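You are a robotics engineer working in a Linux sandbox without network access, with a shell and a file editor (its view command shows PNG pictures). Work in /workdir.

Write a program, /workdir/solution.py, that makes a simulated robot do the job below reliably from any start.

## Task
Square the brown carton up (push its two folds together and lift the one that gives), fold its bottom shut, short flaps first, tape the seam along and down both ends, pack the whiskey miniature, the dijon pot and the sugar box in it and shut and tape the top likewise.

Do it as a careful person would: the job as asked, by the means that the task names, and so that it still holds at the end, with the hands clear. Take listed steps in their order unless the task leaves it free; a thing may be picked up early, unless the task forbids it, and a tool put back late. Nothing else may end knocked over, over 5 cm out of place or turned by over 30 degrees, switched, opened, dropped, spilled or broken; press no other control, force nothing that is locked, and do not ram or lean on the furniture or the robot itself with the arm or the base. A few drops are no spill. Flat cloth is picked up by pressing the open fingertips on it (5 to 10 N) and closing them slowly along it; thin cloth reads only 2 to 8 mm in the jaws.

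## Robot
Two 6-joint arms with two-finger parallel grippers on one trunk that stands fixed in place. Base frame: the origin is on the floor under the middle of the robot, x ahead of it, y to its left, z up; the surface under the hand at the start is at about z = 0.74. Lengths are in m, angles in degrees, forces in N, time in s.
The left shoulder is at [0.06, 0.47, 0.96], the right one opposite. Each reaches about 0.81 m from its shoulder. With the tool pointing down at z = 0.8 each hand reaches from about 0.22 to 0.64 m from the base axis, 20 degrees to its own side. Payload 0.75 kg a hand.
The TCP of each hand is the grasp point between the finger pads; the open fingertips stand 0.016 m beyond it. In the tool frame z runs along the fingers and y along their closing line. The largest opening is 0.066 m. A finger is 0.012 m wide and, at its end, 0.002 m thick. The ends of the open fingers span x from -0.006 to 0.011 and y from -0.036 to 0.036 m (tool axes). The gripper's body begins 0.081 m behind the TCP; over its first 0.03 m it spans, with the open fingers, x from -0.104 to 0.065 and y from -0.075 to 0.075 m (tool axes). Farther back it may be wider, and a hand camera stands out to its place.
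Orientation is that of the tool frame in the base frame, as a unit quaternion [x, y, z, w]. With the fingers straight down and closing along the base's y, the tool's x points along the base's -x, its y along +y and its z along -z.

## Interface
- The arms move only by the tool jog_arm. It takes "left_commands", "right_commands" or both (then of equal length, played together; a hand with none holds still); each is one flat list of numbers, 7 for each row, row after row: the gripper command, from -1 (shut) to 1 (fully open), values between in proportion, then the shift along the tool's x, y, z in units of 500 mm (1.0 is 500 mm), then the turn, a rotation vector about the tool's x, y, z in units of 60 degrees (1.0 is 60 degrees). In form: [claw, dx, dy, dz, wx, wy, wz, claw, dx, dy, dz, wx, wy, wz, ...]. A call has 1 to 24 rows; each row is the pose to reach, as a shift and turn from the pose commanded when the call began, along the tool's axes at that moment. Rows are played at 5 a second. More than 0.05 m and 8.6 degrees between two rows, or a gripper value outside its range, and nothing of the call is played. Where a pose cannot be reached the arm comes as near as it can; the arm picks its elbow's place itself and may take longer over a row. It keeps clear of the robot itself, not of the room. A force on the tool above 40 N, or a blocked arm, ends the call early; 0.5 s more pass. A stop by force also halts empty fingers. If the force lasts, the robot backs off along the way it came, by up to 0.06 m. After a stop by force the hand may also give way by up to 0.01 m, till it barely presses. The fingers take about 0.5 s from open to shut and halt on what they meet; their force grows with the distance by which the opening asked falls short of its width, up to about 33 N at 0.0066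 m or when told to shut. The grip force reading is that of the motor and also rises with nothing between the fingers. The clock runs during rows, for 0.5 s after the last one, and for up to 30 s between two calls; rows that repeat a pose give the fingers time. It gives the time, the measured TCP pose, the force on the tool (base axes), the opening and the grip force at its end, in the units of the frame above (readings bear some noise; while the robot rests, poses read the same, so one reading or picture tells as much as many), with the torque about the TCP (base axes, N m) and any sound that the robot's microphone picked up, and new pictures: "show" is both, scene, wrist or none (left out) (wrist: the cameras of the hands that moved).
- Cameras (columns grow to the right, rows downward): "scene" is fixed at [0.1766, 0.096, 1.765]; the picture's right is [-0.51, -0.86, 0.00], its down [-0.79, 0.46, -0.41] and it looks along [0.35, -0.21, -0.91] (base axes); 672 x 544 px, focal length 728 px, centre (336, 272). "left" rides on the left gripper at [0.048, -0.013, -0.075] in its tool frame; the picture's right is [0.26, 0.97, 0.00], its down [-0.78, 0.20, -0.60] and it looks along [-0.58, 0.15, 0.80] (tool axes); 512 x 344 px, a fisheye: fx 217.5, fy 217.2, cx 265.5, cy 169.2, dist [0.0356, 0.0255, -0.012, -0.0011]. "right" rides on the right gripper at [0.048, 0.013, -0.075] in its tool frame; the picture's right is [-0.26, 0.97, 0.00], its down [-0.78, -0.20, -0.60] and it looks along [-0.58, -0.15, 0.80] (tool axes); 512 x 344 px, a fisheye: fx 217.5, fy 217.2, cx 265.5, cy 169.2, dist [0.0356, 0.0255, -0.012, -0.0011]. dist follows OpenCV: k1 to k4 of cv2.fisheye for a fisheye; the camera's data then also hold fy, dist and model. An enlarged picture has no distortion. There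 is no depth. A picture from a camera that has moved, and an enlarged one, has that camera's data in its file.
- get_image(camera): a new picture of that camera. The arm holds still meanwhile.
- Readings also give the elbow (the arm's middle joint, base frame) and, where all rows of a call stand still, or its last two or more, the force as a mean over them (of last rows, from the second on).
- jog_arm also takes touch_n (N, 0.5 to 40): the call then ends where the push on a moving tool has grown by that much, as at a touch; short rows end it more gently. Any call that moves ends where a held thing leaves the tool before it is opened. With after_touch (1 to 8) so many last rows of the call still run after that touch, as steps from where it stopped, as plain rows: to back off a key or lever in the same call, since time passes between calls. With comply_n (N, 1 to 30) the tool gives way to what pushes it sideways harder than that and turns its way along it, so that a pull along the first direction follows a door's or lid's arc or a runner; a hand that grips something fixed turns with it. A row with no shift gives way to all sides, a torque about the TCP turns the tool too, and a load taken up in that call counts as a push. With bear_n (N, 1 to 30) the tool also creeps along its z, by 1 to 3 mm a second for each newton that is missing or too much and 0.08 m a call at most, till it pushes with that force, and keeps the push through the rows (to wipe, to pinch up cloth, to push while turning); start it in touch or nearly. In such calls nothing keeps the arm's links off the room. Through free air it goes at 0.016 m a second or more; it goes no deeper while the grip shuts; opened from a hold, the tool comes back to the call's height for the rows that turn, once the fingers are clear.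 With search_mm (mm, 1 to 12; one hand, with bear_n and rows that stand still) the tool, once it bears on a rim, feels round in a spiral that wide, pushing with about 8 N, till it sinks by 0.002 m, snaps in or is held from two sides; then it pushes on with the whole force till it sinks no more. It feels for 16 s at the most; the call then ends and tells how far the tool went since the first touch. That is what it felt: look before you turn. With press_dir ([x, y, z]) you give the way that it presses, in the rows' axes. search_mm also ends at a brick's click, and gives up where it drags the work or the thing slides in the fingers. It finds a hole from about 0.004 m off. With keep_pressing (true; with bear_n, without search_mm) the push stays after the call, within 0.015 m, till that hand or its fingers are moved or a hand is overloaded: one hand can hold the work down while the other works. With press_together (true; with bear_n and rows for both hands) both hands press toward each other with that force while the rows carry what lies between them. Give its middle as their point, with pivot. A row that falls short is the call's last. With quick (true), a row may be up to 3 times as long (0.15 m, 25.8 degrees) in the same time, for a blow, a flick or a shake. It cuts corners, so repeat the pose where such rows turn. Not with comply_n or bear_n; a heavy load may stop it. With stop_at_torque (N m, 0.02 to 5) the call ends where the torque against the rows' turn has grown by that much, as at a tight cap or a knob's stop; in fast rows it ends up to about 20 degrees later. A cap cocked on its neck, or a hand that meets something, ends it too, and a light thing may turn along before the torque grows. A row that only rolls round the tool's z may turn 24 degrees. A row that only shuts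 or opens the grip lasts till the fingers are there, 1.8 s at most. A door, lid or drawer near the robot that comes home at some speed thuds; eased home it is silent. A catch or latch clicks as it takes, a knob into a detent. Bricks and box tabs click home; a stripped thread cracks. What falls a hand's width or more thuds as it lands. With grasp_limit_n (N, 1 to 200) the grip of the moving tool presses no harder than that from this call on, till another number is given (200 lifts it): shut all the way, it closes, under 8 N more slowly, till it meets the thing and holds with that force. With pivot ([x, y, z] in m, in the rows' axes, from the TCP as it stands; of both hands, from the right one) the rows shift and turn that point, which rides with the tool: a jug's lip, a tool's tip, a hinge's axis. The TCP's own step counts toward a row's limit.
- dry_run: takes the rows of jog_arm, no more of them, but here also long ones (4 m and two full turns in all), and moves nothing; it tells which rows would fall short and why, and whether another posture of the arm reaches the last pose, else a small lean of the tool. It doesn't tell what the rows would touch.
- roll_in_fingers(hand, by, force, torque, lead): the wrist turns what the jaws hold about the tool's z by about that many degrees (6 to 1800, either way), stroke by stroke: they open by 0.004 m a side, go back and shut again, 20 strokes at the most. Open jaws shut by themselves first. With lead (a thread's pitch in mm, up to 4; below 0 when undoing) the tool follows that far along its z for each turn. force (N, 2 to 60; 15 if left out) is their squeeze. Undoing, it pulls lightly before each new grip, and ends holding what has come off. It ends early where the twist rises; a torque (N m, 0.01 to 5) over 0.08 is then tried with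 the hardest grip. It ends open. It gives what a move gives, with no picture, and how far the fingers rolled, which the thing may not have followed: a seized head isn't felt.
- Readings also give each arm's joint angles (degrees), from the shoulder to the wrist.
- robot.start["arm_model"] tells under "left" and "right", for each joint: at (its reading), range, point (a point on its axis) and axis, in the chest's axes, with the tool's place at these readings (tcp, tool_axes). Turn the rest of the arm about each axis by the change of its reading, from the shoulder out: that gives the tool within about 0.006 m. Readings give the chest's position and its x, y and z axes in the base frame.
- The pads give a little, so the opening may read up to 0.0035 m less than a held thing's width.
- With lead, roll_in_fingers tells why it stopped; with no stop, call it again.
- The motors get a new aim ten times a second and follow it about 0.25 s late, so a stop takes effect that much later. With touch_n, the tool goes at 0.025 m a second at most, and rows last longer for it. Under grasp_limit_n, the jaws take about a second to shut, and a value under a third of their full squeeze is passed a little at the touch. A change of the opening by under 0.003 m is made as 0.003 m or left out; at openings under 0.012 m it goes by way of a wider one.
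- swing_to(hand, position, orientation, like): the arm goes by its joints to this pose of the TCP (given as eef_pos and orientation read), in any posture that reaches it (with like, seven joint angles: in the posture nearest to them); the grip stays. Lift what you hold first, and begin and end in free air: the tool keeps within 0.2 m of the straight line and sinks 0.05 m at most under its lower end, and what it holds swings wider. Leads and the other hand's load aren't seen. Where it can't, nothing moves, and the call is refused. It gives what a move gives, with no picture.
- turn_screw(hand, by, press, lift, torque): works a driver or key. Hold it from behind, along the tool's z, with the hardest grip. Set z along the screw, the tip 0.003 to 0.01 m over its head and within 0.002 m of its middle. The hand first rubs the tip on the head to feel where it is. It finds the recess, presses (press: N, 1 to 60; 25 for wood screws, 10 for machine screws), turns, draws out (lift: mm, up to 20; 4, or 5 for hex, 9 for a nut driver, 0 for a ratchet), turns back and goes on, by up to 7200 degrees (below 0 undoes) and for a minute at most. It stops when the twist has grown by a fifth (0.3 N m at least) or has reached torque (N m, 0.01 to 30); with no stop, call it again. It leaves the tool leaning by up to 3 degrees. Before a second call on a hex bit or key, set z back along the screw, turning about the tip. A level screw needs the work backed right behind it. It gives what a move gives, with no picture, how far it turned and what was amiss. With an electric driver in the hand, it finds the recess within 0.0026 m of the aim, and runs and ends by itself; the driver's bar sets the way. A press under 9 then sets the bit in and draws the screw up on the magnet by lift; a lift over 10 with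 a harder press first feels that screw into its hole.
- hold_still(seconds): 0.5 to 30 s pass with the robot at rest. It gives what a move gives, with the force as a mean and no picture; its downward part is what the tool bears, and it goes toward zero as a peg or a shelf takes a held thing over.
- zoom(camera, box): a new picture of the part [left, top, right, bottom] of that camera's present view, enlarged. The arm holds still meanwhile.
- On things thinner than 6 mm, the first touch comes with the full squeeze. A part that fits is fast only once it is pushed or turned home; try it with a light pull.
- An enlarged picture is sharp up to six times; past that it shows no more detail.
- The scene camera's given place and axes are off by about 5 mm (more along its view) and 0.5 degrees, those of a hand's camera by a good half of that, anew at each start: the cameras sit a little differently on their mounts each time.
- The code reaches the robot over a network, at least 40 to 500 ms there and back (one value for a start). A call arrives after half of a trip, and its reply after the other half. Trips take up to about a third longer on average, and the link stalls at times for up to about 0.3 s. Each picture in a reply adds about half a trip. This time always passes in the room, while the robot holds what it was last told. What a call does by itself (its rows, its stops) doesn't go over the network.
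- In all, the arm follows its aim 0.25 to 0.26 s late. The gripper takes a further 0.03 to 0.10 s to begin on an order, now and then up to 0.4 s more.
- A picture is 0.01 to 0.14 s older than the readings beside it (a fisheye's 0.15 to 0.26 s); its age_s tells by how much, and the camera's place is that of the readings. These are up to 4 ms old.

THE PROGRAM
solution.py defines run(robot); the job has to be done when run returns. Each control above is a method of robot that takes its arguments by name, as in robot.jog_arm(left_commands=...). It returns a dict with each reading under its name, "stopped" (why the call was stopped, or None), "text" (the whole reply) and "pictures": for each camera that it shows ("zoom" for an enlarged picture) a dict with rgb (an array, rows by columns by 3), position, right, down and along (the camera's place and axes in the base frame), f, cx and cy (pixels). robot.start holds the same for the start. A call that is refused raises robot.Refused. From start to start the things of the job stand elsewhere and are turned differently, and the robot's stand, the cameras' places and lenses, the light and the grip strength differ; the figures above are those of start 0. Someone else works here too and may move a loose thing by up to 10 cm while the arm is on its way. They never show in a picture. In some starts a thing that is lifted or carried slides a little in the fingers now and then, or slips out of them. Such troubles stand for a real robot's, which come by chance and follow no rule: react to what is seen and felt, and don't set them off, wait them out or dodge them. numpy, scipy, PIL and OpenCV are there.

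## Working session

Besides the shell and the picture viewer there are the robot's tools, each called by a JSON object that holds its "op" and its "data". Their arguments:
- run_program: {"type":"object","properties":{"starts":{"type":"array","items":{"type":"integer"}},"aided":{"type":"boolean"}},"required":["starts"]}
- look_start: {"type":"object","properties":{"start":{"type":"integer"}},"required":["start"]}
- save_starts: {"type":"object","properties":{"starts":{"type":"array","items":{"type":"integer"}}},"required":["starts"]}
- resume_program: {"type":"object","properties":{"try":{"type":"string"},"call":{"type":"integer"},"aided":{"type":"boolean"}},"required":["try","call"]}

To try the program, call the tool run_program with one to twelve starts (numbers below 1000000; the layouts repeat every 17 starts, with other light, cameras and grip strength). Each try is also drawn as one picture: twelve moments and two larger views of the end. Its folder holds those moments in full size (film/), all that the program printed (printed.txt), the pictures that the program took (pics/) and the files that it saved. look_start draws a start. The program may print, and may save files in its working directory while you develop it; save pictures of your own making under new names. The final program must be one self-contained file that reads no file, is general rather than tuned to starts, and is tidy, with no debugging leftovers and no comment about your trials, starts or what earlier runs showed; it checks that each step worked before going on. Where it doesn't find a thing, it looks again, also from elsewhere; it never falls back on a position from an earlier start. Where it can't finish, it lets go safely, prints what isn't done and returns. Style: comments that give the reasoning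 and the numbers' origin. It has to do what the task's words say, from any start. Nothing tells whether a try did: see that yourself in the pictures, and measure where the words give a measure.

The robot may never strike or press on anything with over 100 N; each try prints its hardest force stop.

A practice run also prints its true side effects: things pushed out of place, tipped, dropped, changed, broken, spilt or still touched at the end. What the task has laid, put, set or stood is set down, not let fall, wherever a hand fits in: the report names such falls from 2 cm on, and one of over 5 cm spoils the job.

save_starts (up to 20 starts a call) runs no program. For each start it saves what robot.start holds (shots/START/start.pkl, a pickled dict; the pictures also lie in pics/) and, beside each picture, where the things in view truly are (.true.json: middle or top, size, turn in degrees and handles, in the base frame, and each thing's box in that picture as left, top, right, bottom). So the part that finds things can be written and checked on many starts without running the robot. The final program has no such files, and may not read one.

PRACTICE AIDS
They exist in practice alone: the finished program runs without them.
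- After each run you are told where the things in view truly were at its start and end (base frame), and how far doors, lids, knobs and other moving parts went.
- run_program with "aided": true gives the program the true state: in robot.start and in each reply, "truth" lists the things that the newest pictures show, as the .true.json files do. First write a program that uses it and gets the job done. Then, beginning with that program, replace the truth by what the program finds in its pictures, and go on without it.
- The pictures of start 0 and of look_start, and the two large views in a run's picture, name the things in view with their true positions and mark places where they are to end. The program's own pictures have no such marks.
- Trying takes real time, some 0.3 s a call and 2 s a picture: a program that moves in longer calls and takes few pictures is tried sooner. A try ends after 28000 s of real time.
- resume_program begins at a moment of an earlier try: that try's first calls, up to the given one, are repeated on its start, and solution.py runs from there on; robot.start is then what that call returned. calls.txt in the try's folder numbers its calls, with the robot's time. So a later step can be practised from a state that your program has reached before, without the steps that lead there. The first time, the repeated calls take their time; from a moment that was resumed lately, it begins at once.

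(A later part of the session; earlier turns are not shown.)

View /workdir/runs/002_start5/pics/000_scene.png

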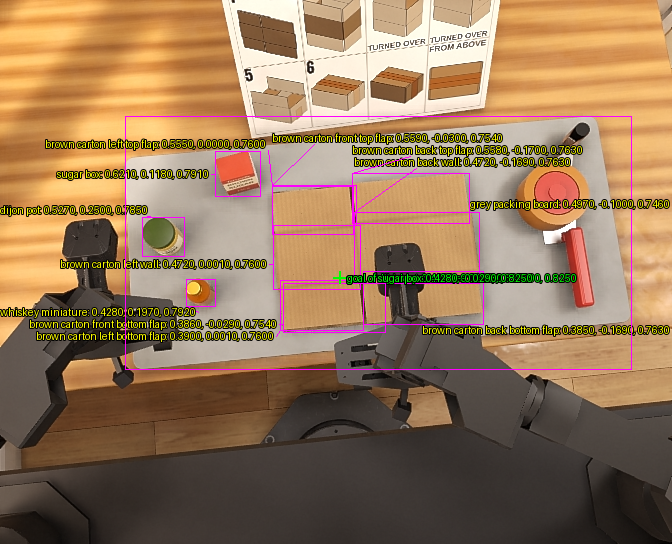

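```bash
cd /workdir; python3 -c "
import json,glob,pickle
for s in [1,5,12,13,14]:
    T={}
    for c in ['scene','left','right']:
        for t in json.load(open(f'shots/{s}/pics/000_{c}.true.json'))['things']:
            T[t['name']]=t
    print('==',s)
    for n,t in T.items():
        if 'carton' in n or 'tape' in n: print('   ',n,{k:v for k,v in t.items() if k not in('name','box')})
"
```

```text
== 1
    brown carton inside {'top': [0.383, -0.081, 0.825], 'size': [0.188, 0.128], 'yaw': -79.0}
    brown carton back bottom flap {'centre': [0.369, -0.226, 0.763], 'handles': [[0.348, -0.263, 0.763]], 'moves': 'turns', 'axis': [0.19, -0.98, 0.0], 'pivot': [0.404, -0.22, 0.763], 'now': 0.0, 'shut_open': [90.0, 0.0]}
    brown carton back wall {'centre': [0.454, -0.21, 0.763], 'moves': 'turns', 'axis': [-0.98, -0.19, 0.0], 'pivot': [0.472, -0.308, 0.761], 'now': 178.0, 'shut_open': [90.0, 0.0]}
    brown carton front bottom flap {'centre': [0.342, -0.089, 0.754], 'handles': [[0.309, -0.062, 0.754]], 'moves': 'turns', 'axis': [-0.19, 0.98, 0.0], 'pivot': [0.377, -0.082, 0.754], 'now': 0.0, 'shut_open': [90.0, 0.0]}
    brown carton left bottom flap {'centre': [0.34, -0.059, 0.76], 'handles': [[0.318, -0.086, 0.761]], 'moves': 'turns', 'axis': [0.19, -0.98, 0.03], 'pivot': [0.375, -0.052, 0.76], 'now': 0.0, 'shut_open': [90.0, 0.0]}
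    brown carton left wall {'centre': [0.421, -0.043, 0.76], 'moves': 'turns', 'axis': [-0.98, -0.19, 0.0], 'pivot': [0.435, -0.112, 0.761], 'now': 2.0, 'shut_open': [90.0, 0.0]}
    brown carton back top flap {'centre': [0.538, -0.194, 0.763], 'handles': [[0.565, -0.189, 0.763]], 'moves': 'turns', 'axis': [-0.19, 0.98, 0.0], 'pivot': [0.503, -0.2, 0.763], 'now': 0.0, 'shut_open': [90.0, 0.0]}
    brown carton front top flap {'centre': [0.512, -0.056, 0.754], 'handles': [[0.539, -0.051, 0.754]], 'moves': 'turns', 'axis': [0.19, -0.98, 0.0], 'pivot': [0.477, -0.063, 0.754], 'now': 0.0, 'shut_open': [90.0, 0.0]}
    brown carton left top flap {'centre': [0.502, -0.028, 0.76], 'handles': [[0.529, -0.022, 0.76]], 'moves': 'turns', 'axis': [-0.19, 0.98, -0.03], 'pivot': [0.467, -0.034, 0.76], 'now': 0.0, 'shut_open': [90.0, 0.0]}
    red tape gun {'centre': [0.446, -0.48, 0.781], 'size': [0.307, 0.125, 0.058], 'yaw': 0.0, 'tilt': 0, 'foot_top_z': [0.752, 0.81], 'handles': [[0.352, -0.497, 0.781]]}
    carton leaflet {'centre': [0.762, -0.163, 0.873], 'size': [0.42, 0.193, 0.265], 'yaw': -86.0, 'tilt': 0, 'foot_top_z': [0.74, 1.005]}
== 5
    brown carton {'centre': [0.472, -0.029, 0.754], 'size': [0.2, 0.101, 0.004], 'yaw': -90.0, 'tilt': 0, 'foot_top_z': [0.752, 0.755]}
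    brown carton inside {'top': [0.428, -0.029, 0.825], 'size': [0.188, 0.128], 'yaw': -90.0}
    brown carton back bottom flap {'centre': [0.385, -0.169, 0.763], 'handles': [[0.358, -0.201, 0.763]], 'moves': 'turns', 'axis': [-0.01, -1.0, 0.0], 'pivot': [0.421, -0.169, 0.763], 'now': 0.0, 'shut_open': [90.0, 0.0]}
    brown carton front bottom flap {'centre': [0.386, -0.029, 0.754], 'handles': [[0.359, 0.004, 0.754]], 'moves': 'turns', 'axis': [0.01, 1.0, 0.0], 'pivot': [0.422, -0.029, 0.754], 'now': 0.0, 'shut_open': [90.0, 0.0]}
    brown carton left bottom flap {'centre': [0.39, 0.001, 0.76], 'handles': [[0.363, -0.021, 0.761]], 'moves': 'turns', 'axis': [-0.01, -1.0, 0.03], 'pivot': [0.426, 0.001, 0.76], 'now': 0.0, 'shut_open': [90.0, 0.0]}
    brown carton back wall {'centre': [0.472, -0.169, 0.763], 'moves': 'turns', 'axis': [-1.0, 0.01, 0.0], 'pivot': [0.471, -0.269, 0.761], 'now': 178.0, 'shut_open': [90.0, 0.0]}
    brown carton left wall {'centre': [0.472, 0.001, 0.76], 'moves': 'turns', 'axis': [-1.0, 0.01, 0.0], 'pivot': [0.472, -0.069, 0.761], 'now': 2.0, 'shut_open': [90.0, 0.0]}
    brown carton back top flap {'centre': [0.558, -0.17, 0.763], 'handles': [[0.585, -0.17, 0.763]], 'moves': 'turns', 'axis': [0.01, 1.0, 0.0], 'pivot': [0.522, -0.17, 0.763], 'now': 0.0, 'shut_open': [90.0, 0.0]}
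    brown carton left top flap {'centre': [0.555, 0.0, 0.76], 'handles': [[0.582, 0.0, 0.76]], 'moves': 'turns', 'axis': [0.01, 1.0, -0.03], 'pivot': [0.519, 0.0, 0.76], 'now': 0.0, 'shut_open': [90.0, 0.0]}
    brown carton front top flap {'centre': [0.559, -0.03, 0.754], 'handles': [[0.586, -0.03, 0.754]], 'moves': 'turns', 'axis': [-0.01, -1.0, 0.0], 'pivot': [0.523, -0.03, 0.754], 'now': 0.0, 'shut_open': [90.0, 0.0]}
== 12
    brown carton inside {'top': [0.427, -0.145, 0.825], 'size': [0.188, 0.128], 'yaw': -90.0}
    brown carton back bottom flap {'centre': [0.386, -0.285, 0.763], 'handles': [[0.358, -0.317, 0.763]], 'moves': 'turns', 'axis': [0.0, -1.0, 0.0], 'pivot': [0.421, -0.285, 0.763], 'now': 0.0, 'shut_open': [90.0, 0.0]}
    brown carton front bottom flap {'centre': [0.386, -0.145, 0.754], 'handles': [[0.358, -0.113, 0.754]], 'moves': 'turns', 'axis': [0.0, 1.0, 0.0], 'pivot': [0.421, -0.145, 0.754], 'now': 0.0, 'shut_open': [90.0, 0.0]}
    brown carton left bottom flap {'centre': [0.39, -0.115, 0.76], 'handles': [[0.362, -0.137, 0.761]], 'moves': 'turns', 'axis': [0.0, -1.0, 0.03], 'pivot': [0.425, -0.115, 0.76], 'now': 0.0, 'shut_open': [90.0, 0.0]}
    brown carton back wall {'centre': [0.472, -0.285, 0.763], 'moves': 'turns', 'axis': [-1.0, 0.0, 0.0], 'pivot': [0.472, -0.385, 0.761], 'now': 178.0, 'shut_open': [90.0, 0.0]}
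    brown carton left wall {'centre': [0.472, -0.115, 0.76], 'moves': 'turns', 'axis': [-1.0, 0.0, 0.0], 'pivot': [0.472, -0.185, 0.761], 'now': 2.0, 'shut_open': [90.0, 0.0]}
    brown carton back top flap {'centre': [0.558, -0.285, 0.763], 'handles': [[0.586, -0.285, 0.763]], 'moves': 'turns', 'axis': [0.0, 1.0, 0.0], 'pivot': [0.523, -0.285, 0.763], 'now': 0.0, 'shut_open': [90.0, 0.0]}
    brown carton front top flap {'centre': [0.558, -0.145, 0.754], 'handles': [[0.586, -0.145, 0.754]], 'moves': 'turns', 'axis': [0.0, -1.0, 0.0], 'pivot': [0.523, -0.145, 0.754], 'now': 0.0, 'shut_open': [90.0, 0.0]}
    brown carton left top flap {'centre': [0.554, -0.115, 0.76], 'handles': [[0.582, -0.115, 0.76]], 'moves': 'turns', 'axis': [0.0, 1.0, -0.03], 'pivot': [0.519, -0.115, 0.76], 'now': 0.0, 'shut_open': [90.0, 0.0]}
    red tape gun {'centre': [0.496, -0.53, 0.781], 'size': [0.307, 0.125, 0.058], 'yaw': 0.0, 'tilt': 0, 'foot_top_z': [0.752, 0.81], 'handles': [[0.402, -0.547, 0.781]]}
== 13
    brown carton {'centre': [0.526, -0.12, 0.754], 'size': [0.2, 0.101, 0.004], 'yaw': -101.0, 'tilt': 0, 'foot_top_z': [0.752, 0.755]}
    brown carton inside {'top': [0.482, -0.112, 0.825], 'size': [0.188, 0.128], 'yaw': -101.0}
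    brown carton front bottom flap {'centre': [0.441, -0.104, 0.754], 'handles': [[0.42, -0.067, 0.754]], 'moves': 'turns', 'axis': [0.19, 0.98, 0.0], 'pivot': [0.476, -0.11, 0.754], 'now': 0.0, 'shut_open': [90.0, 0.0]}
    brown carton left bottom flap {'centre': [0.45, -0.075, 0.76], 'handles': [[0.419, -0.092, 0.761]], 'moves': 'turns', 'axis': [-0.19, -0.98, 0.03], 'pivot': [0.485, -0.082, 0.76], 'now': 0.0, 'shut_open': [90.0, 0.0]}
    brown carton back bottom flap {'centre': [0.415, -0.241, 0.763], 'handles': [[0.382, -0.268, 0.763]], 'moves': 'turns', 'axis': [-0.19, -0.98, 0.0], 'pivot': [0.45, -0.248, 0.763], 'now': 0.0, 'shut_open': [90.0, 0.0]}
    brown carton right bottom flap {'centre': [0.413, -0.272, 0.756], 'handles': [[0.391, -0.245, 0.755]], 'moves': 'turns', 'axis': [0.19, 0.98, -0.03], 'pivot': [0.448, -0.278, 0.756], 'now': -0.0, 'shut_open': [90.0, 0.0]}
    brown carton left wall {'centre': [0.531, -0.09, 0.76], 'moves': 'turns', 'axis': [-0.98, 0.19, 0.0], 'pivot': [0.518, -0.159, 0.761], 'now': 2.0, 'shut_open': [90.0, 0.0]}
    brown carton back wall {'centre': [0.5, -0.257, 0.763], 'moves': 'turns', 'axis': [-0.98, 0.19, 0.0], 'pivot': [0.481, -0.356, 0.761], 'now': 178.0, 'shut_open': [90.0, 0.0]}
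    brown carton right wall {'centre': [0.494, -0.287, 0.756], 'moves': 'turns', 'axis': [-0.98, 0.19, 0.0], 'pivot': [0.507, -0.218, 0.755], 'now': 2.0, 'shut_open': [90.0, 0.0]}
    brown carton left top flap {'centre': [0.612, -0.106, 0.76], 'handles': [[0.639, -0.111, 0.76]], 'moves': 'turns', 'axis': [0.19, 0.98, -0.03], 'pivot': [0.577, -0.099, 0.76], 'now': 0.0, 'shut_open': [90.0, 0.0]}
    brown carton front top flap {'centre': [0.611, -0.136, 0.754], 'handles': [[0.637, -0.141, 0.754]], 'moves': 'turns', 'axis': [-0.19, -0.98, 0.0], 'pivot': [0.576, -0.129, 0.754], 'now': 0.0, 'shut_open': [90.0, 0.0]}
    brown carton back top flap {'centre': [0.585, -0.273, 0.763], 'handles': [[0.611, -0.278, 0.763]], 'moves': 'turns', 'axis': [0.19, 0.98, 0.0], 'pivot': [0.55, -0.267, 0.763], 'now': 0.0, 'shut_open': [90.0, 0.0]}
== 14
    brown carton {'centre': [0.36, -0.263, 0.754], 'size': [0.2, 0.101, 0.004], 'yaw': -85.0, 'tilt': 0, 'foot_top_z': [0.752, 0.755]}
    brown carton inside {'top': [0.316, -0.267, 0.825], 'size': [0.188, 0.128], 'yaw': -85.0}
    brown carton back wall {'centre': [0.373, -0.402, 0.763], 'moves': 'turns', 'axis': [-1.0, -0.09, 0.0], 'pivot': [0.383, -0.502, 0.761], 'now': 178.0, 'shut_open': [90.0, 0.0]}
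    brown carton back bottom flap {'centre': [0.287, -0.41, 0.763], 'handles': [[0.263, -0.445, 0.763]], 'moves': 'turns', 'axis': [0.09, -1.0, 0.0], 'pivot': [0.323, -0.407, 0.763], 'now': 0.0, 'shut_open': [90.0, 0.0]}
    brown carton left wall {'centre': [0.357, -0.233, 0.76], 'moves': 'turns', 'axis': [-1.0, -0.09, 0.0], 'pivot': [0.364, -0.303, 0.761], 'now': 2.0, 'shut_open': [90.0, 0.0]}
    brown carton front bottom flap {'centre': [0.274, -0.271, 0.754], 'handles': [[0.244, -0.241, 0.754]], 'moves': 'turns', 'axis': [-0.09, 1.0, 0.0], 'pivot': [0.31, -0.268, 0.754], 'now': 0.0, 'shut_open': [90.0, 0.0]}
    brown carton left bottom flap {'centre': [0.275, -0.241, 0.76], 'handles': [[0.25, -0.265, 0.761]], 'moves': 'turns', 'axis': [0.09, -0.99, 0.03], 'pivot': [0.311, -0.237, 0.76], 'now': 0.0, 'shut_open': [90.0, 0.0]}
    brown carton back top flap {'centre': [0.459, -0.394, 0.763], 'handles': [[0.486, -0.391, 0.763]], 'moves': 'turns', 'axis': [-0.09, 1.0, 0.0], 'pivot': [0.424, -0.397, 0.763], 'now': 0.0, 'shut_open': [90.0, 0.0]}
    brown carton left top flap {'centre': [0.439, -0.225, 0.76], 'handles': [[0.466, -0.223, 0.76]], 'moves': 'turns', 'axis': [-0.09, 0.99, -0.03], 'pivot': [0.404, -0.228, 0.76], 'now': 0.0, 'shut_open': [90.0, 0.0]}
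    brown carton front top flap {'centre': [0.446, -0.255, 0.754], 'handles': [[0.473, -0.252, 0.754]], 'moves': 'turns', 'axis': [0.09, -1.0, 0.0], 'pivot': [0.41, -0.258, 0.754], 'now': 0.0, 'shut_open': [90.0, 0.0]}
    carton leaflet {'centre': [0.661, -0.306, 0.873], 'size': [0.42, 0.193, 0.265], 'yaw': -92.0, 'tilt': 0, 'foot_top_z': [0.74, 1.005]}
    red tape gun {'centre': [0.352, -0.625, 0.781], 'size': [0.307, 0.125, 0.058], 'yaw': 1.0, 'tilt': 0, 'foot_top_z': [0.752, 0.81], 'handles': [[0.258, -0.643, 0.781]]}
```

```bash
cd /workdir; cat > solution.py <<'EOF'
import os, time, numpy as np
from scipy.spatial.transform import Rotation as Rot
from PIL import Image
def proj(p, X):
    d=np.asarray(X)-p['position']; z=d@p['along']
    return np.array([p['cx']+p['f']*(d@p['right'])/z, p['cy']+p['f']*(d@p['down'])/z])
def run(robot):
    print(os.getcwd(), os.path.exists('/workdir/shots'))
    s=robot.start
    print([k for k in s])
    r=robot.swing_to(hand='right', position=[0.25,-0.75,1.1], orientation=[0,1,0,0])
    print(r['text'])
    r=robot.swing_to(hand='left', position=[0.3,0.45,1.1], orientation=[0,1,0,0])
    print(r['text'])
    r=robot.get_image(camera='scene')
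    print(r.keys(), r['text'])
    p=r['pictures']['scene']
    for t in r['truth']: print(t)
    T={t['name']:t for t in r['truth']}
    for n in ['red tape gun','carton leaflet','brown carton']:
        if n in T:
            b=T[n]['box']
            r=robot.zoom(camera='scene', box=[max(0,b[0]-10),max(0,b[1]-10),min(672,b[2]+10),min(544,b[3]+10)])
            print(r['text'], {k:(v if k!='rgb' else v.shape) for k,v in r['pictures']['zoom'].items()})
    r=robot.dry_run(right_commands=[1,0,0,0.2,0,0,0, 1,-1,0,0.2,0,0,0])
    print(r)
    r=robot.jog_arm(right_commands=[1,0,0,0.05,0,0,0, 1,0,0,0.1,0,0,0], show='wrist')
    print(r['text'])
EOF
```

```text
(no output)
```

{"op": "run_program", "data": {"starts": [4], "aided": true}}

```text
start 4: the program ran to its end; ended at 7 s after 5 calls; force stops 0; side effects: none; picture: runs/003_start4/film.png
truly, at the start (base frame, m): whiskey miniature middle [0.306, 0.244, 0.792], turned 132.0 degrees; brown carton inside top [0.385, -0.072, 0.825], turned -88.0 degrees; dijon pot middle [0.391, 0.164, 0.785], turned -27.0 degrees; sugar box middle [0.478, 0.257, 0.791], turned -148.0 degrees; brown carton left bottom flap middle [0.346, -0.043, 0.76], turned to 0.0 degrees (shut 90.0, open 0.0); brown carton front bottom flap middle [0.343, -0.073, 0.754], turned to 0.0 degrees (shut 90.0, open 0.0); brown carton back bottom flap middle [0.349, -0.213, 0.763], turned to 0.0 degrees (shut 90.0, open 0.0); grey packing board middle [0.397, -0.115, 0.746], turned -90.0 degrees; brown carton left wall middle [0.429, -0.04, 0.76], turned to 2.0 degrees (shut 90.0, open 0.0); brown carton back wall middle [0.435, -0.21, 0.763], turned to 178.0 degrees (shut 90.0, open 0.0); brown carton left top flap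 middle [0.511, -0.037, 0.76], turned to 0.0 degrees (shut 90.0, open 0.0); brown carton front top flap middle [0.516, -0.067, 0.754], turned to 0.0 degrees (shut 90.0, open 0.0); brown carton back top flap middle [0.521, -0.207, 0.763], turned to 0.0 degrees (shut 90.0, open 0.0); red tape gun middle [0.396, -0.43, 0.781], turned 0.0 degrees; carton leaflet middle [0.726, -0.091, 0.873], turned -96.0 degrees
truly, at the end (base frame, m): whiskey miniature middle [0.306, 0.244, 0.792], turned 132.0 degrees; brown carton inside top [0.385, -0.072, 0.825], turned -88.0 degrees; dijon pot middle [0.391, 0.164, 0.785], turned -27.0 degrees; sugar box middle [0.478, 0.257, 0.791], turned -148.0 degrees
truly, parts that move: brown carton left bottom flap turns from 90 (shut) to 0 (open) degrees: 0 at the start, 0 to 0 on the way, 0 at the end; brown carton front bottom flap turns from 90 (shut) to 0 (open) degrees: 0 at the start, 0 to 0 on the way, 0 at the end; brown carton back bottom flap turns from 90 (shut) to 0 (open) degrees: 0 at the start, 0 to 0 on the way, 0 at the end; brown carton left wall turns from 90 (shut) to 0 (open) degrees: 2 at the start, 2 to 2 on the way, 2 at the end; brown carton back wall turns from 90 (shut) to 0 (open) degrees: 178 at the start, 178 to 178 on the way, 178 at the end; brown carton left top flap turns from 90 (shut) to 0 (open) degrees: 0 at the start, 0 to 0 on the way, 0 at the end; brown carton front top flap turns from 90 (shut) to 0 (open) degrees: 0 at the start, 0 to 0 on the way, 0 at the end; brown carton back top flap turns from 90 (shut) to 0 (open) degrees: 0 at the start, 0 to 0 on the way, 0 at the end
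ning: 0.066
right_gripper_force: 0.2
right_joint angles: [-55.7, -2.0, 0.0, 86.7, 0.1, 96.7, -55.8]
right_elbow: [0.0879, -0.51, 1.262]
chest position: [0.0001, 0.0002, 0.9599]
chest axes: [[1.0, 0.0001, 0.0], [-0.0001, 1.0, 0.0], [0.0, 0.0, 1.0]]
dict_keys(['stopped', 'text', 'taken', 'truth', 'pictures']) taken
{'name': 'whiskey miniature', 'centre': [0.306, 0.244, 0.792], 'size': [0.04, 0.04, 0.08], 'yaw': 132.0, 'tilt': 0, 'foot_top_z': [0.752, 0.832]}
{'name': 'brown carton inside', 'top': [0.385, -0.072, 0.825], 'size': [0.188, 0.128], 'yaw': -88.0}
{'name': 'dijon pot', 'centre': [0.391, 0.164, 0.785], 'size': [0.052, 0.052, 0.066], 'yaw': -27.0, 'tilt': 0, 'foot_top_z': [0.752, 0.818]}
{'name': 'sugar box', 'centre': [0.478, 0.257, 0.791], 'size': [0.056, 0.04, 0.078], 'yaw': -148.0, 'tilt': 0, 'foot_top_z': [0.752, 0.83]}
{'stopped': None, 'text': 'right hand would fall short: row 2 (row 2: the arm is stretched; short by 0.209 m and 0.0 degrees; no clear posture reaches the last pose from here)', 'right hand would fall short': 'row 2 (row 2: the arm is stretched; short by 0.209 m and 0.0 degrees; no clear posture reaches the last pose from here)', 'truth': [{'name': 'whiskey miniature', 'centre': [0.306, 0.244, 0.792], 'size': [0.04, 0.04, 0.08], 'yaw': 132.0, 'tilt': 0, 'foot_top_z': [0.752, 0.832]}, {'name': 'brown carton inside', 'top': [0.385, -0.072, 0.825], 'size': [0.188, 0.128], 'yaw': -88.0}, {'name': 'dijon pot', 'centre': [0.391, 0.164, 0.785], 'size': [0.052, 0.052, 0.066], 'yaw': -27.0, 'tilt': 0, 'foot_top_z': [0.752, 0.818]}, {'name': 'sugar box', 'centre': [0.478, 0.257, 0.791], 'size': [0.056, 0.04, 0.078], 'yaw': -148.0, 'tilt': 0, 'foot_top_z': [0.752, 0.83]}], 'pictures': {}}
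time_s: 7.0
left_eef_pos: [0.3037, 0.4491, 1.0949]
left_orientation: [-0.002, 1.0, 0.001, -0.009]
left_force: [7.4, -1.6, 1.2]
left_torque: [-0.06, -0.3, 0.0]
left_opening: 0.066
left_gripper_force: 0.1
left_joint angles: [4.9, -20.7, 0.0, 104.4, 0.0, 97.3, 5.1]
left_elbow: [0.0101, 0.4742, 1.2622]
right_eef_pos: [0.2525, -0.7519, 1.041]
right_orientation: [-0.001, 1.0, 0.012, -0.007]
right_force: [5.0, -8.6, 3.2]
right_torque: [0.18, 0.02, 0.0]
right_opening: 0.066
right_gripper_force: 0.0
right_joint angles: [-55.7, -2.2, 0.0, 96.3, 0.1, 87.6, -55.8]
right_elbow: [0.0872, -0.51, 1.2619]
right joints allow a turn about the tool's z of: [230.0, -120.0]
chest position: [0.0001, 0.0002, 0.9599]
chest axes: [[1.0, 0.0, 0.0], [0.0, 1.0, 0.0], [0.0, 0.0, 1.0]]
```

```bash
cd /workdir; ls -R runs/003_start4; head -c 2500 runs/003_start4/printed.txt; cat runs/003_start4/calls.txt
```

```text
runs/003_start4:
calls.txt
film
film.png
pics
printed.txt
solution.py

runs/003_start4/film:
00_0s.png
01_0s.png
02_0s.png
03_5s.png
04_5s.png
05_5s.png
06_5s.png
07_5s.png
08_5s.png
09_7s.png
10_7s.png
11_7s.png

runs/003_start4/pics:
000_left.json
000_left.png
000_right.json
000_right.png
000_scene.json
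000_scene.png
003_scene.json
003_scene.png
005_right.json
005_right.png
/workdir/runs/003_start4 True
['stopped', 'text', 'time_s', 'left_eef_pos', 'left_orientation', 'left_force', 'left_torque', 'left_opening', 'left_gripper_force', 'left_joint angles', 'left_elbow', 'right_eef_pos', 'right_orientation', 'right_force', 'right_torque', 'right_opening', 'right_gripper_force', 'right_joint angles', 'right_elbow', 'chest position', 'chest axes', 'truth', 'pictures', 'arm_model']
time_s: 3.0
left_eef_pos: [0.318, 0.1571, 1.0709]
left_orientation: [0.0, 1.0, 0.004, -0.003]
left_force: [-1.3, 1.2, -2.7]
left_torque: [-0.07, -0.13, -0.02]
left_opening: 0.066
left_gripper_force: 0.1
left_joint angles: [50.5, 9.7, 0.0, 75.6, 0.0, 95.4, 50.5]
left_elbow: [0.1289, 0.3858, 1.246]
right_eef_pos: [0.2539, -0.7531, 1.0899]
right_orientation: [-0.001, 1.0, 0.01, -0.006]
right_force: [6.5, -7.2, 3.7]
right_torque: [-0.17, -0.2, -0.02]
right_opening: 0.066
right_gripper_force: 0.0
right_joint angles: [-55.6, -1.9, 0.0, 86.6, 0.1, 96.7, -55.8]
right_elbow: [0.0881, -0.5111, 1.2622]
chest position: [0.0001, 0.0002, 0.9599]
chest axes: [[1.0, -0.0001, 0.0], [0.0001, 1.0, 0.0], [0.0, 0.0, 1.0]]
time_s: 4.9
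left_eef_pos: [0.3044, 0.4481, 1.0953]
left_orientation: [-0.002, 1.0, 0.0, -0.008]
left_force: [7.4, -0.7, 3.5]
left_torque: [-0.08, -0.29, 0.0]
left_opening: 0.066
left_gripper_force: 0.1
left_joint angles: [5.1, -20.6, 0.0, 104.2, 0.0, 97.3, 5.2]
left_elbow: [0.0101, 0.4742, 1.2622]
right_eef_pos: [0.2533, -0.753, 1.09]
right_orientation: [-0.001, 1.0, 0.01, -0.006]
right_force: [5.5, -7.5, 2.7]
right_torque: [-0.1, -0.14, -0.05]
right_opening: 0.066
right_gripper_force: 0.2
right_joint angles: [-55.7, -2.0, 0.0, 86.7, 0.1, 96.7, -55.8]
right_elbow: [0.0879, -0.51, 1.262]
chest position: [0.0001, 0.0002, 0.9599]
chest axes: [[1.0, 0.0001, 0.0], [-0.0001, 1.0, 0.0], [0.0, 0.0, 1.0]]
dict_keys(['stopped', 'text', 'taken', 'truth', 'pictures']) taken
{'name': 'whiskey miniature', 'centre': [0.306, 0.244, 0.792], 'size': [0.04, 0.04, 0.08], 'yaw': 132.0, 'tilt': 0, 'foot_top_z': [0.752, 0.832]}
{'name': 'brown carton inside', 'top': [0.385, -0.072, 0.825], 'size': [0.188, 0.128], 'yaw': -88.0}
{'name': 'dijon pot', 'centre': [0.391, 0.164, 0.785], 'size': [0.052, 0.052, 0.066], 'yaw': -27.0, 'tilt': 0, 'foot_top_z': [0.752, 0.818]}
{'name': 'sugar box', 'centre': [0.478, 0.257, 0.791], 'size': [0.056, 0.04, 0.078], 'yaw': -148.0, 'tilt': 0, 'foot_top_z': [0.752, 0.83]}
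{'stopped': None, 'text': 'right hand would fall short: row 2 (row 2: the arm 1 3.0 s swing_to
2 4.9 s swing_to
3 5.2 s get_image
4 5.7 s dry_run
5 7.0 s jog_arm
```

View /workdir/runs/003_start4/film.png

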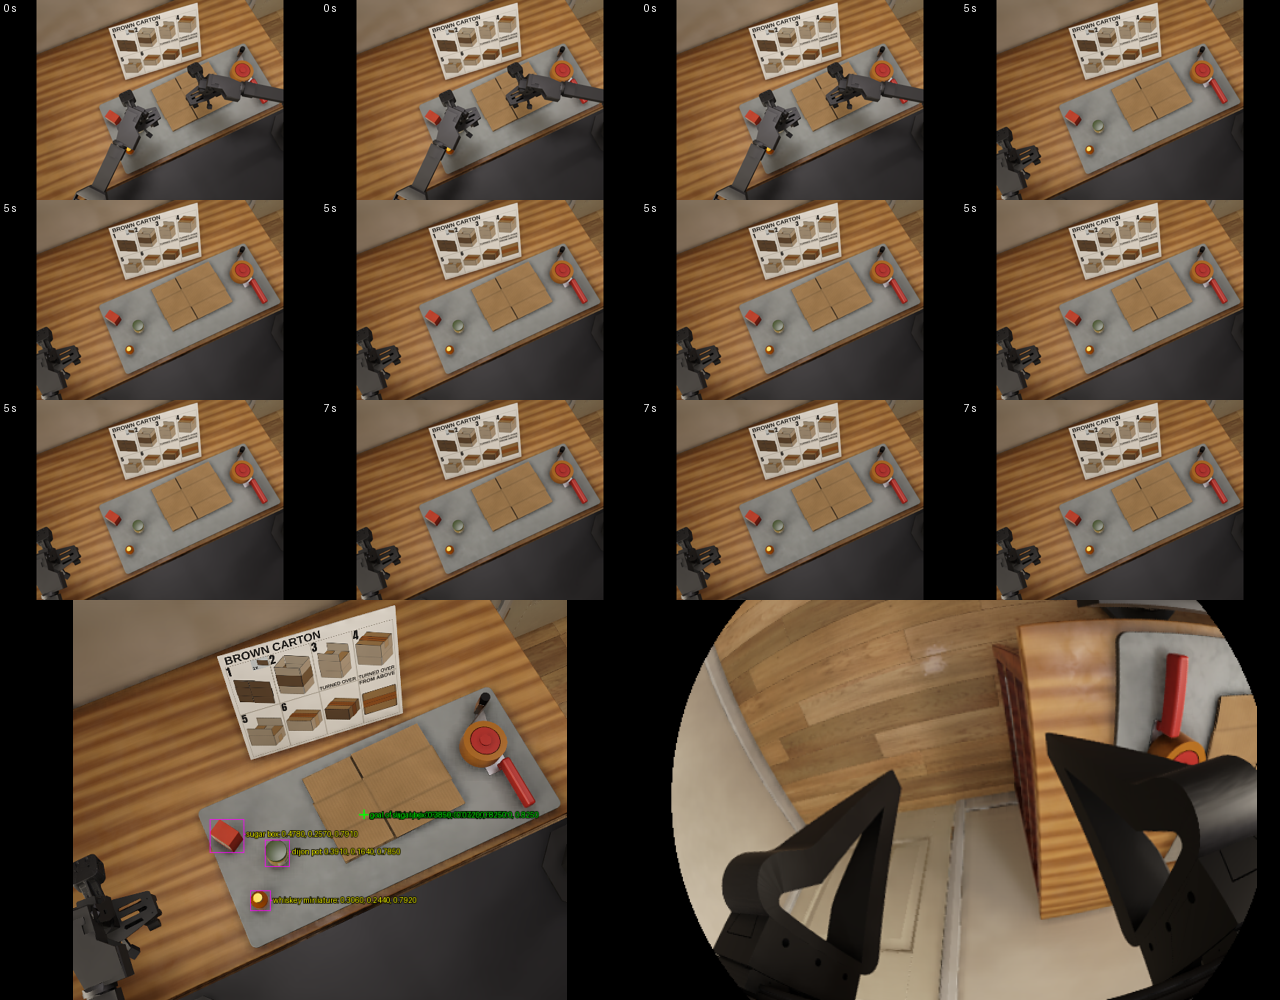

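```bash
cd /workdir; cat > solution.py <<'EOF'
import os, time, numpy as np
from scipy.spatial.transform import Rotation as Rot
from PIL import Image
def proj(p, X):
    d=np.asarray(X)-p['position']; z=d@p['along']
    return np.array([p['cx']+p['f']*(d@p['right'])/z, p['cy']+p['f']*(d@p['down'])/z])
def run(robot):
    s=robot.start
    print([t['name'] for t in s['truth']])
    r=robot.swing_to(hand='right', position=[0.25,-0.75,1.1], orientation=[0,1,0,0])
    r=robot.swing_to(hand='left', position=[0.3,0.45,1.1], orientation=[0,1,0,0])
    r=robot.get_image(camera='scene')
    p=r['pictures']['scene']
    for X,h in [([0.396,-0.43,0.781],100),([0.5,-0.44,0.781],45),([0.39,-0.43,0.781],55),([0.726, -0.091, 0.873],120),([0.43,-0.14,0.76],110)]:
        u=proj(p,X)
        r=robot.zoom(camera='scene', box=[max(0,u[0]-h),max(0,u[1]-h),min(672,u[0]+h),min(544,u[1]+h)])
        print(r['text'], {k:(v if k!='rgb' else v.shape) for k,v in r['pictures']['zoom'].items()}, [t['name'] for t in r['truth']])
    for pos,yaw in [([0.47,-0.44,0.9],0),([0.45,-0.36,0.87],-90),([0.45,-0.50,0.87],90),([0.30,-0.44,0.87],0)]:
        q=(Rot.from_euler('z',yaw,degrees=True)*Rot.from_quat([0,1,0,0])).as_quat()
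        r=robot.swing_to(hand='right', position=[pos[0],pos[1],0.98], orientation=q.tolist())
        r=robot.swing_to(hand='right', position=pos, orientation=q.tolist())
        r=robot.jog_arm(right_commands=[1,0,0,0,0,0,0],show='both')
        print([t['name'] for t in r['truth']])
        r=robot.zoom(camera='right', box=[156,60,376,260])
        r=robot.swing_to(hand='right', position=[pos[0],pos[1],0.98], orientation=q.tolist())
EOF
```

```text
(no output)
```

{"op": "run_program", "data": {"starts": [4], "aided": true}}

```text
start 4: the program ran to its end; ended at 37 s after 28 calls; force stops 0; side effects: none; picture: runs/004_start4/film.png
truly, at the start (base frame, m): whiskey miniature middle [0.306, 0.244, 0.792], turned 132.0 degrees; brown carton inside top [0.385, -0.072, 0.825], turned -88.0 degrees; dijon pot middle [0.391, 0.164, 0.785], turned -27.0 degrees; sugar box middle [0.478, 0.257, 0.791], turned -148.0 degrees; brown carton left bottom flap middle [0.346, -0.043, 0.76], turned to 0.0 degrees (shut 90.0, open 0.0); brown carton front bottom flap middle [0.343, -0.073, 0.754], turned to 0.0 degrees (shut 90.0, open 0.0); brown carton back bottom flap middle [0.349, -0.213, 0.763], turned to 0.0 degrees (shut 90.0, open 0.0); grey packing board middle [0.397, -0.115, 0.746], turned -90.0 degrees; brown carton left wall middle [0.429, -0.04, 0.76], turned to 2.0 degrees (shut 90.0, open 0.0); brown carton back wall middle [0.435, -0.21, 0.763], turned to 178.0 degrees (shut 90.0, open 0.0); brown carton left top flap middle [0.511, -0.037, 0.76], turned to 0.0 degrees (shut 90.0, open 0.0); brown carton front top flap middle [0.516, -0.067, 0.754], turned to 0.0 degrees (shut 90.0, open 0.0); brown carton back top flap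 middle [0.521, -0.207, 0.763], turned to 0.0 degrees (shut 90.0, open 0.0); red tape gun middle [0.396, -0.43, 0.781], turned 0.0 degrees; carton leaflet middle [0.726, -0.091, 0.873], turned -96.0 degrees
truly, at the end (base frame, m): whiskey miniature middle [0.306, 0.244, 0.792], turned 132.0 degrees; brown carton inside top [0.385, -0.072, 0.825], turned -88.0 degrees; dijon pot middle [0.391, 0.164, 0.785], turned -27.0 degrees; sugar box middle [0.478, 0.257, 0.791], turned -148.0 degrees; red tape gun middle [0.396, -0.43, 0.781], turned 0.0 degrees; brown carton right bottom flap middle [0.354, -0.243, 0.756], turned to -0.0 degrees (shut 90.0, open 0.0); brown carton back bottom flap middle [0.349, -0.213, 0.763], turned to 0.0 degrees (shut 90.0, open 0.0); brown carton back wall middle [0.435, -0.21, 0.763], turned to 178.0 degrees (shut 90.0, open 0.0); brown carton back top flap middle [0.521, -0.207, 0.763], turned to 0.0 degrees (shut 90.0, open 0.0); grey packing board middle [0.397, -0.115, 0.746], turned -90.0 degrees; brown carton front bottom flap middle [0.343, -0.073, 0.754], turned to 0.0 degrees (shut 90.0, open 0.0)
truly, parts that move: brown carton left bottom flap turns from 90 (shut) to 0 (open) degrees: 0 at the start, 0 to 0 on the way, 0 at the end; brown carton front bottom flap turns from 90 (shut) to 0 (open) degrees: 0 at the start, 0 to 0 on the way, 0 at the end; brown carton back bottom flap turns from 90 (shut) to 0 (open) degrees: 0 at the start, 0 to 0 on the way, 0 at the end; brown carton left wall turns from 90 (shut) to 0 (open) degrees: 2 at the start, 2 to 2 on the way, 2 at the end; brown carton back wall turns from 90 (shut) to 0 (open) degrees: 178 at the start, 178 to 178 on the way, 178 at the end; brown carton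 left top flap turns from 90 (shut) to 0 (open) degrees: 0 at the start, 0 to 0 on the way, 0 at the end; brown carton front top flap turns from 90 (shut) to 0 (open) degrees: 0 at the start, 0 to 0 on the way, 0 at the end; brown carton back top flap turns from 90 (shut) to 0 (open) degrees: 0 at the start, 0 to 0 on the way, 0 at the end
.4242, -0.9056,  0.    ]), 'down': array([-0.8634,  0.4045, -0.3015]), 'along': array([ 0.273 , -0.1279, -0.9535]), 'f': 3695.8, 'cx': -797.5, 'cy': 549.9, 'age_s': 0.096, 'rgb': (544, 672, 3)} ['whiskey miniature', 'brown carton inside', 'dijon pot', 'sugar box']
2.32 times; it has an f, cx and cy of its own {'position': array([0.1017, 0.1749, 2.0722]), 'right': array([-0.4242, -0.9056,  0.    ]), 'down': array([-0.8634,  0.4045, -0.3015]), 'along': array([ 0.273 , -0.1279, -0.9535]), 'f': 1737.3, 'cx': 366.9, 'cy': 632.3, 'age_s': 0.063, 'rgb': (544, 672, 3)} ['whiskey miniature', 'brown carton inside', 'dijon pot', 'sugar box']
2.47 times; it has an f, cx and cy of its own {'position': array([0.1017, 0.1749, 2.0722]), 'right': array([-0.4242, -0.9056,  0.    ]), 'down': array([-0.8634,  0.4045, -0.3015]), 'along': array([ 0.273 , -0.1279, -0.9535]), 'f': 1847.9, 'cx': 140.7, 'cy': 292.3, 'age_s': 0.097, 'rgb': (544, 672, 3)} ['brown carton', 'whiskey miniature', 'brown carton inside', 'dijon pot', 'sugar box']
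['brown carton', 'whiskey miniature', 'brown carton inside', 'dijon pot', 'sugar box', 'red tape gun', 'brown carton right wall', 'brown carton right top flap', 'brown carton right bottom flap', 'brown carton back wall', 'brown carton back top flap', 'brown carton back bottom flap', 'grey packing board', 'brown carton front top flap', 'brown carton front bottom flap', 'brown carton left wall']
['whiskey miniature', 'brown carton inside', 'dijon pot', 'sugar box', 'red tape gun', 'brown carton back wall', 'brown carton back top flap', 'brown carton back bottom flap', 'grey packing board', 'brown carton front top flap', 'brown carton front bottom flap', 'brown carton left wall', 'brown carton left top flap', 'brown carton left bottom flap', 'carton leaflet']
['whiskey miniature', 'brown carton inside', 'dijon pot', 'sugar box', 'red tape gun', 'brown carton right wall', 'brown carton right top flap', 'brown carton right bottom flap', 'brown carton back wall', 'brown carton back top flap', 'brown carton back bottom flap', 'grey packing board']
['whiskey miniature', 'brown carton inside', 'dijon pot', 'sugar box', 'red tape gun', 'brown carton right bottom flap', 'brown carton back bottom flap', 'brown carton right wall', 'brown carton back wall', 'brown carton right top flap', 'brown carton back top flap', 'grey packing board', 'brown carton front bottom flap', 'brown carton left bottom flap', 'brown carton left wall', 'brown carton front top flap']
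```

```bash
cd /workdir; ls runs/004_start4/pics | grep png | tr '\n' ' '; cat > mont.py <<'EOF'
#!/usr/bin/env python3
"""mont.py out cols width files... : montage"""
import sys
from PIL import Image, ImageDraw
import os
out,cols,w=sys.argv[1],int(sys.argv[2]),int(sys.argv[3]); fs=sys.argv[4:]
ims=[Image.open(f).convert('RGB') for f in fs]
ims=[i.resize((w,int(i.height*w/i.width)),Image.LANCZOS) for i in ims]
h=max(i.height for i in ims); rows=(len(ims)+cols-1)//cols
W=Image.new('RGB',(w*cols,h*rows))
for k,(i,f) in enumerate(zip(ims,fs)):
    d=ImageDraw.Draw(i); d.rectangle([0,0,7*len(os.path.basename(f)),12],fill=(0,0,0)); d.text((1,0),os.path.basename(f),fill=(255,255,0))
    W.paste(i,(w*(k%cols),h*(k//cols)))
W.save(out)
EOF
P=runs/004_start4/pics; python3 mont.py v/a.png 2 672 $P/004_zoom.png $P/005_zoom.png $P/006_zoom.png $P/007_zoom.png
```

```text
000_left.png 000_right.png 000_scene.png 003_scene.png 004_zoom.png 005_zoom.png 006_zoom.png 007_zoom.png 008_zoom.png 012_right.png 012_scene.png 013_zoom.png 018_right.png 018_scene.png 019_zoom.png 024_right.png 024_scene.png 025_zoom.png 030_right.png 030_scene.png 031_zoom.png 
```

View /workdir/v/a.png

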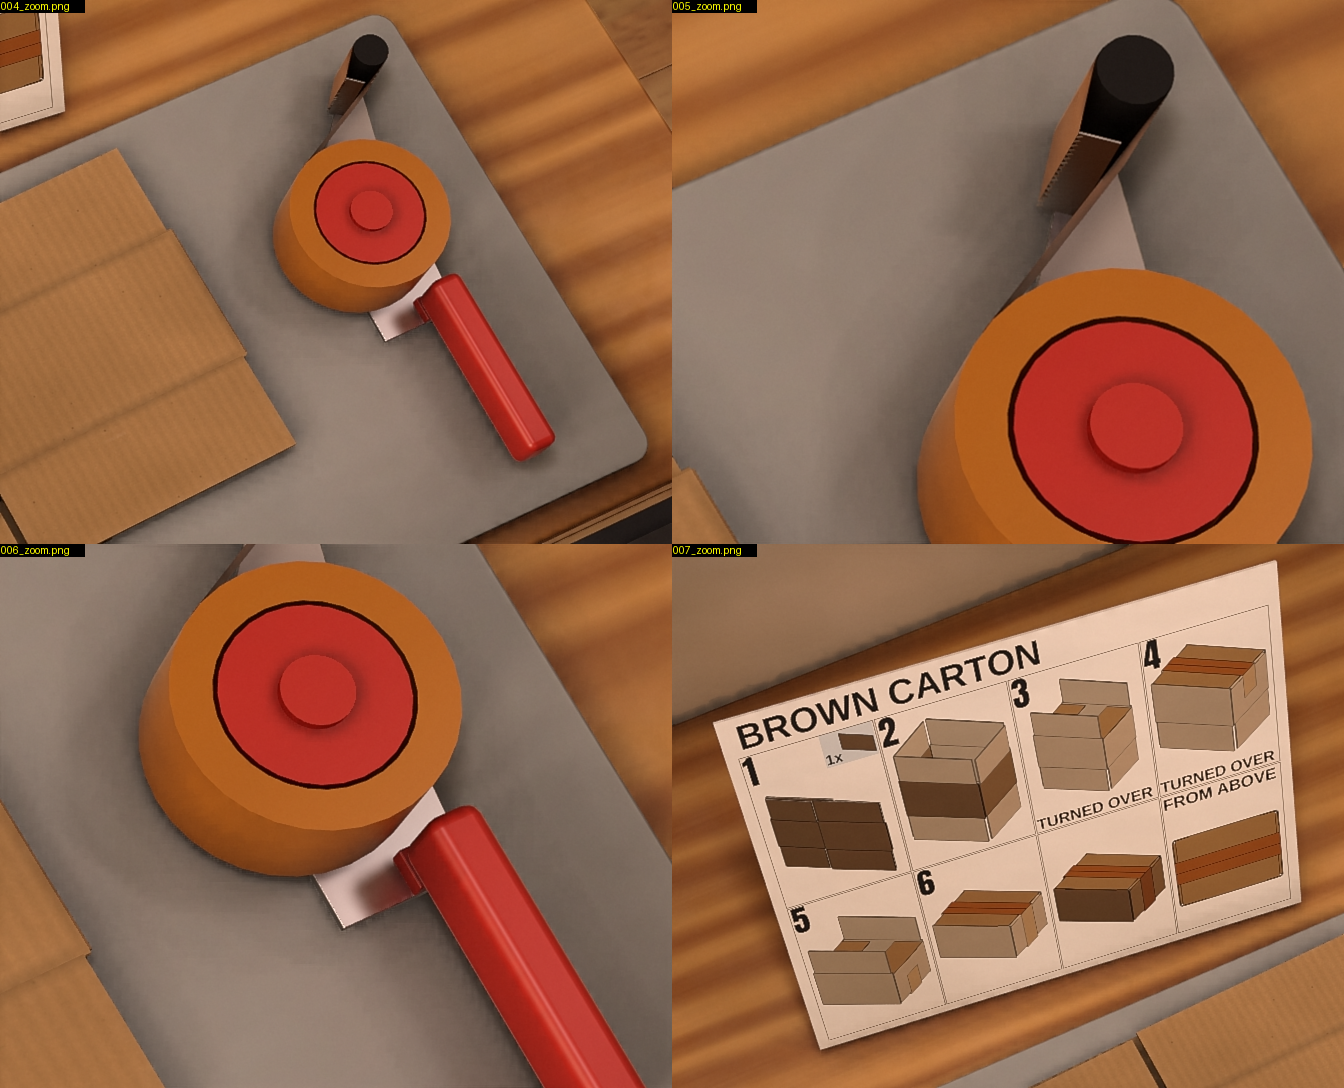

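```bash
cd /workdir; P=runs/004_start4/pics; python3 mont.py v/a.png 2 700 $P/012_right.png $P/013_zoom.png $P/018_right.png $P/019_zoom.png $P/024_right.png $P/025_zoom.png
```

```text
(no output)
```

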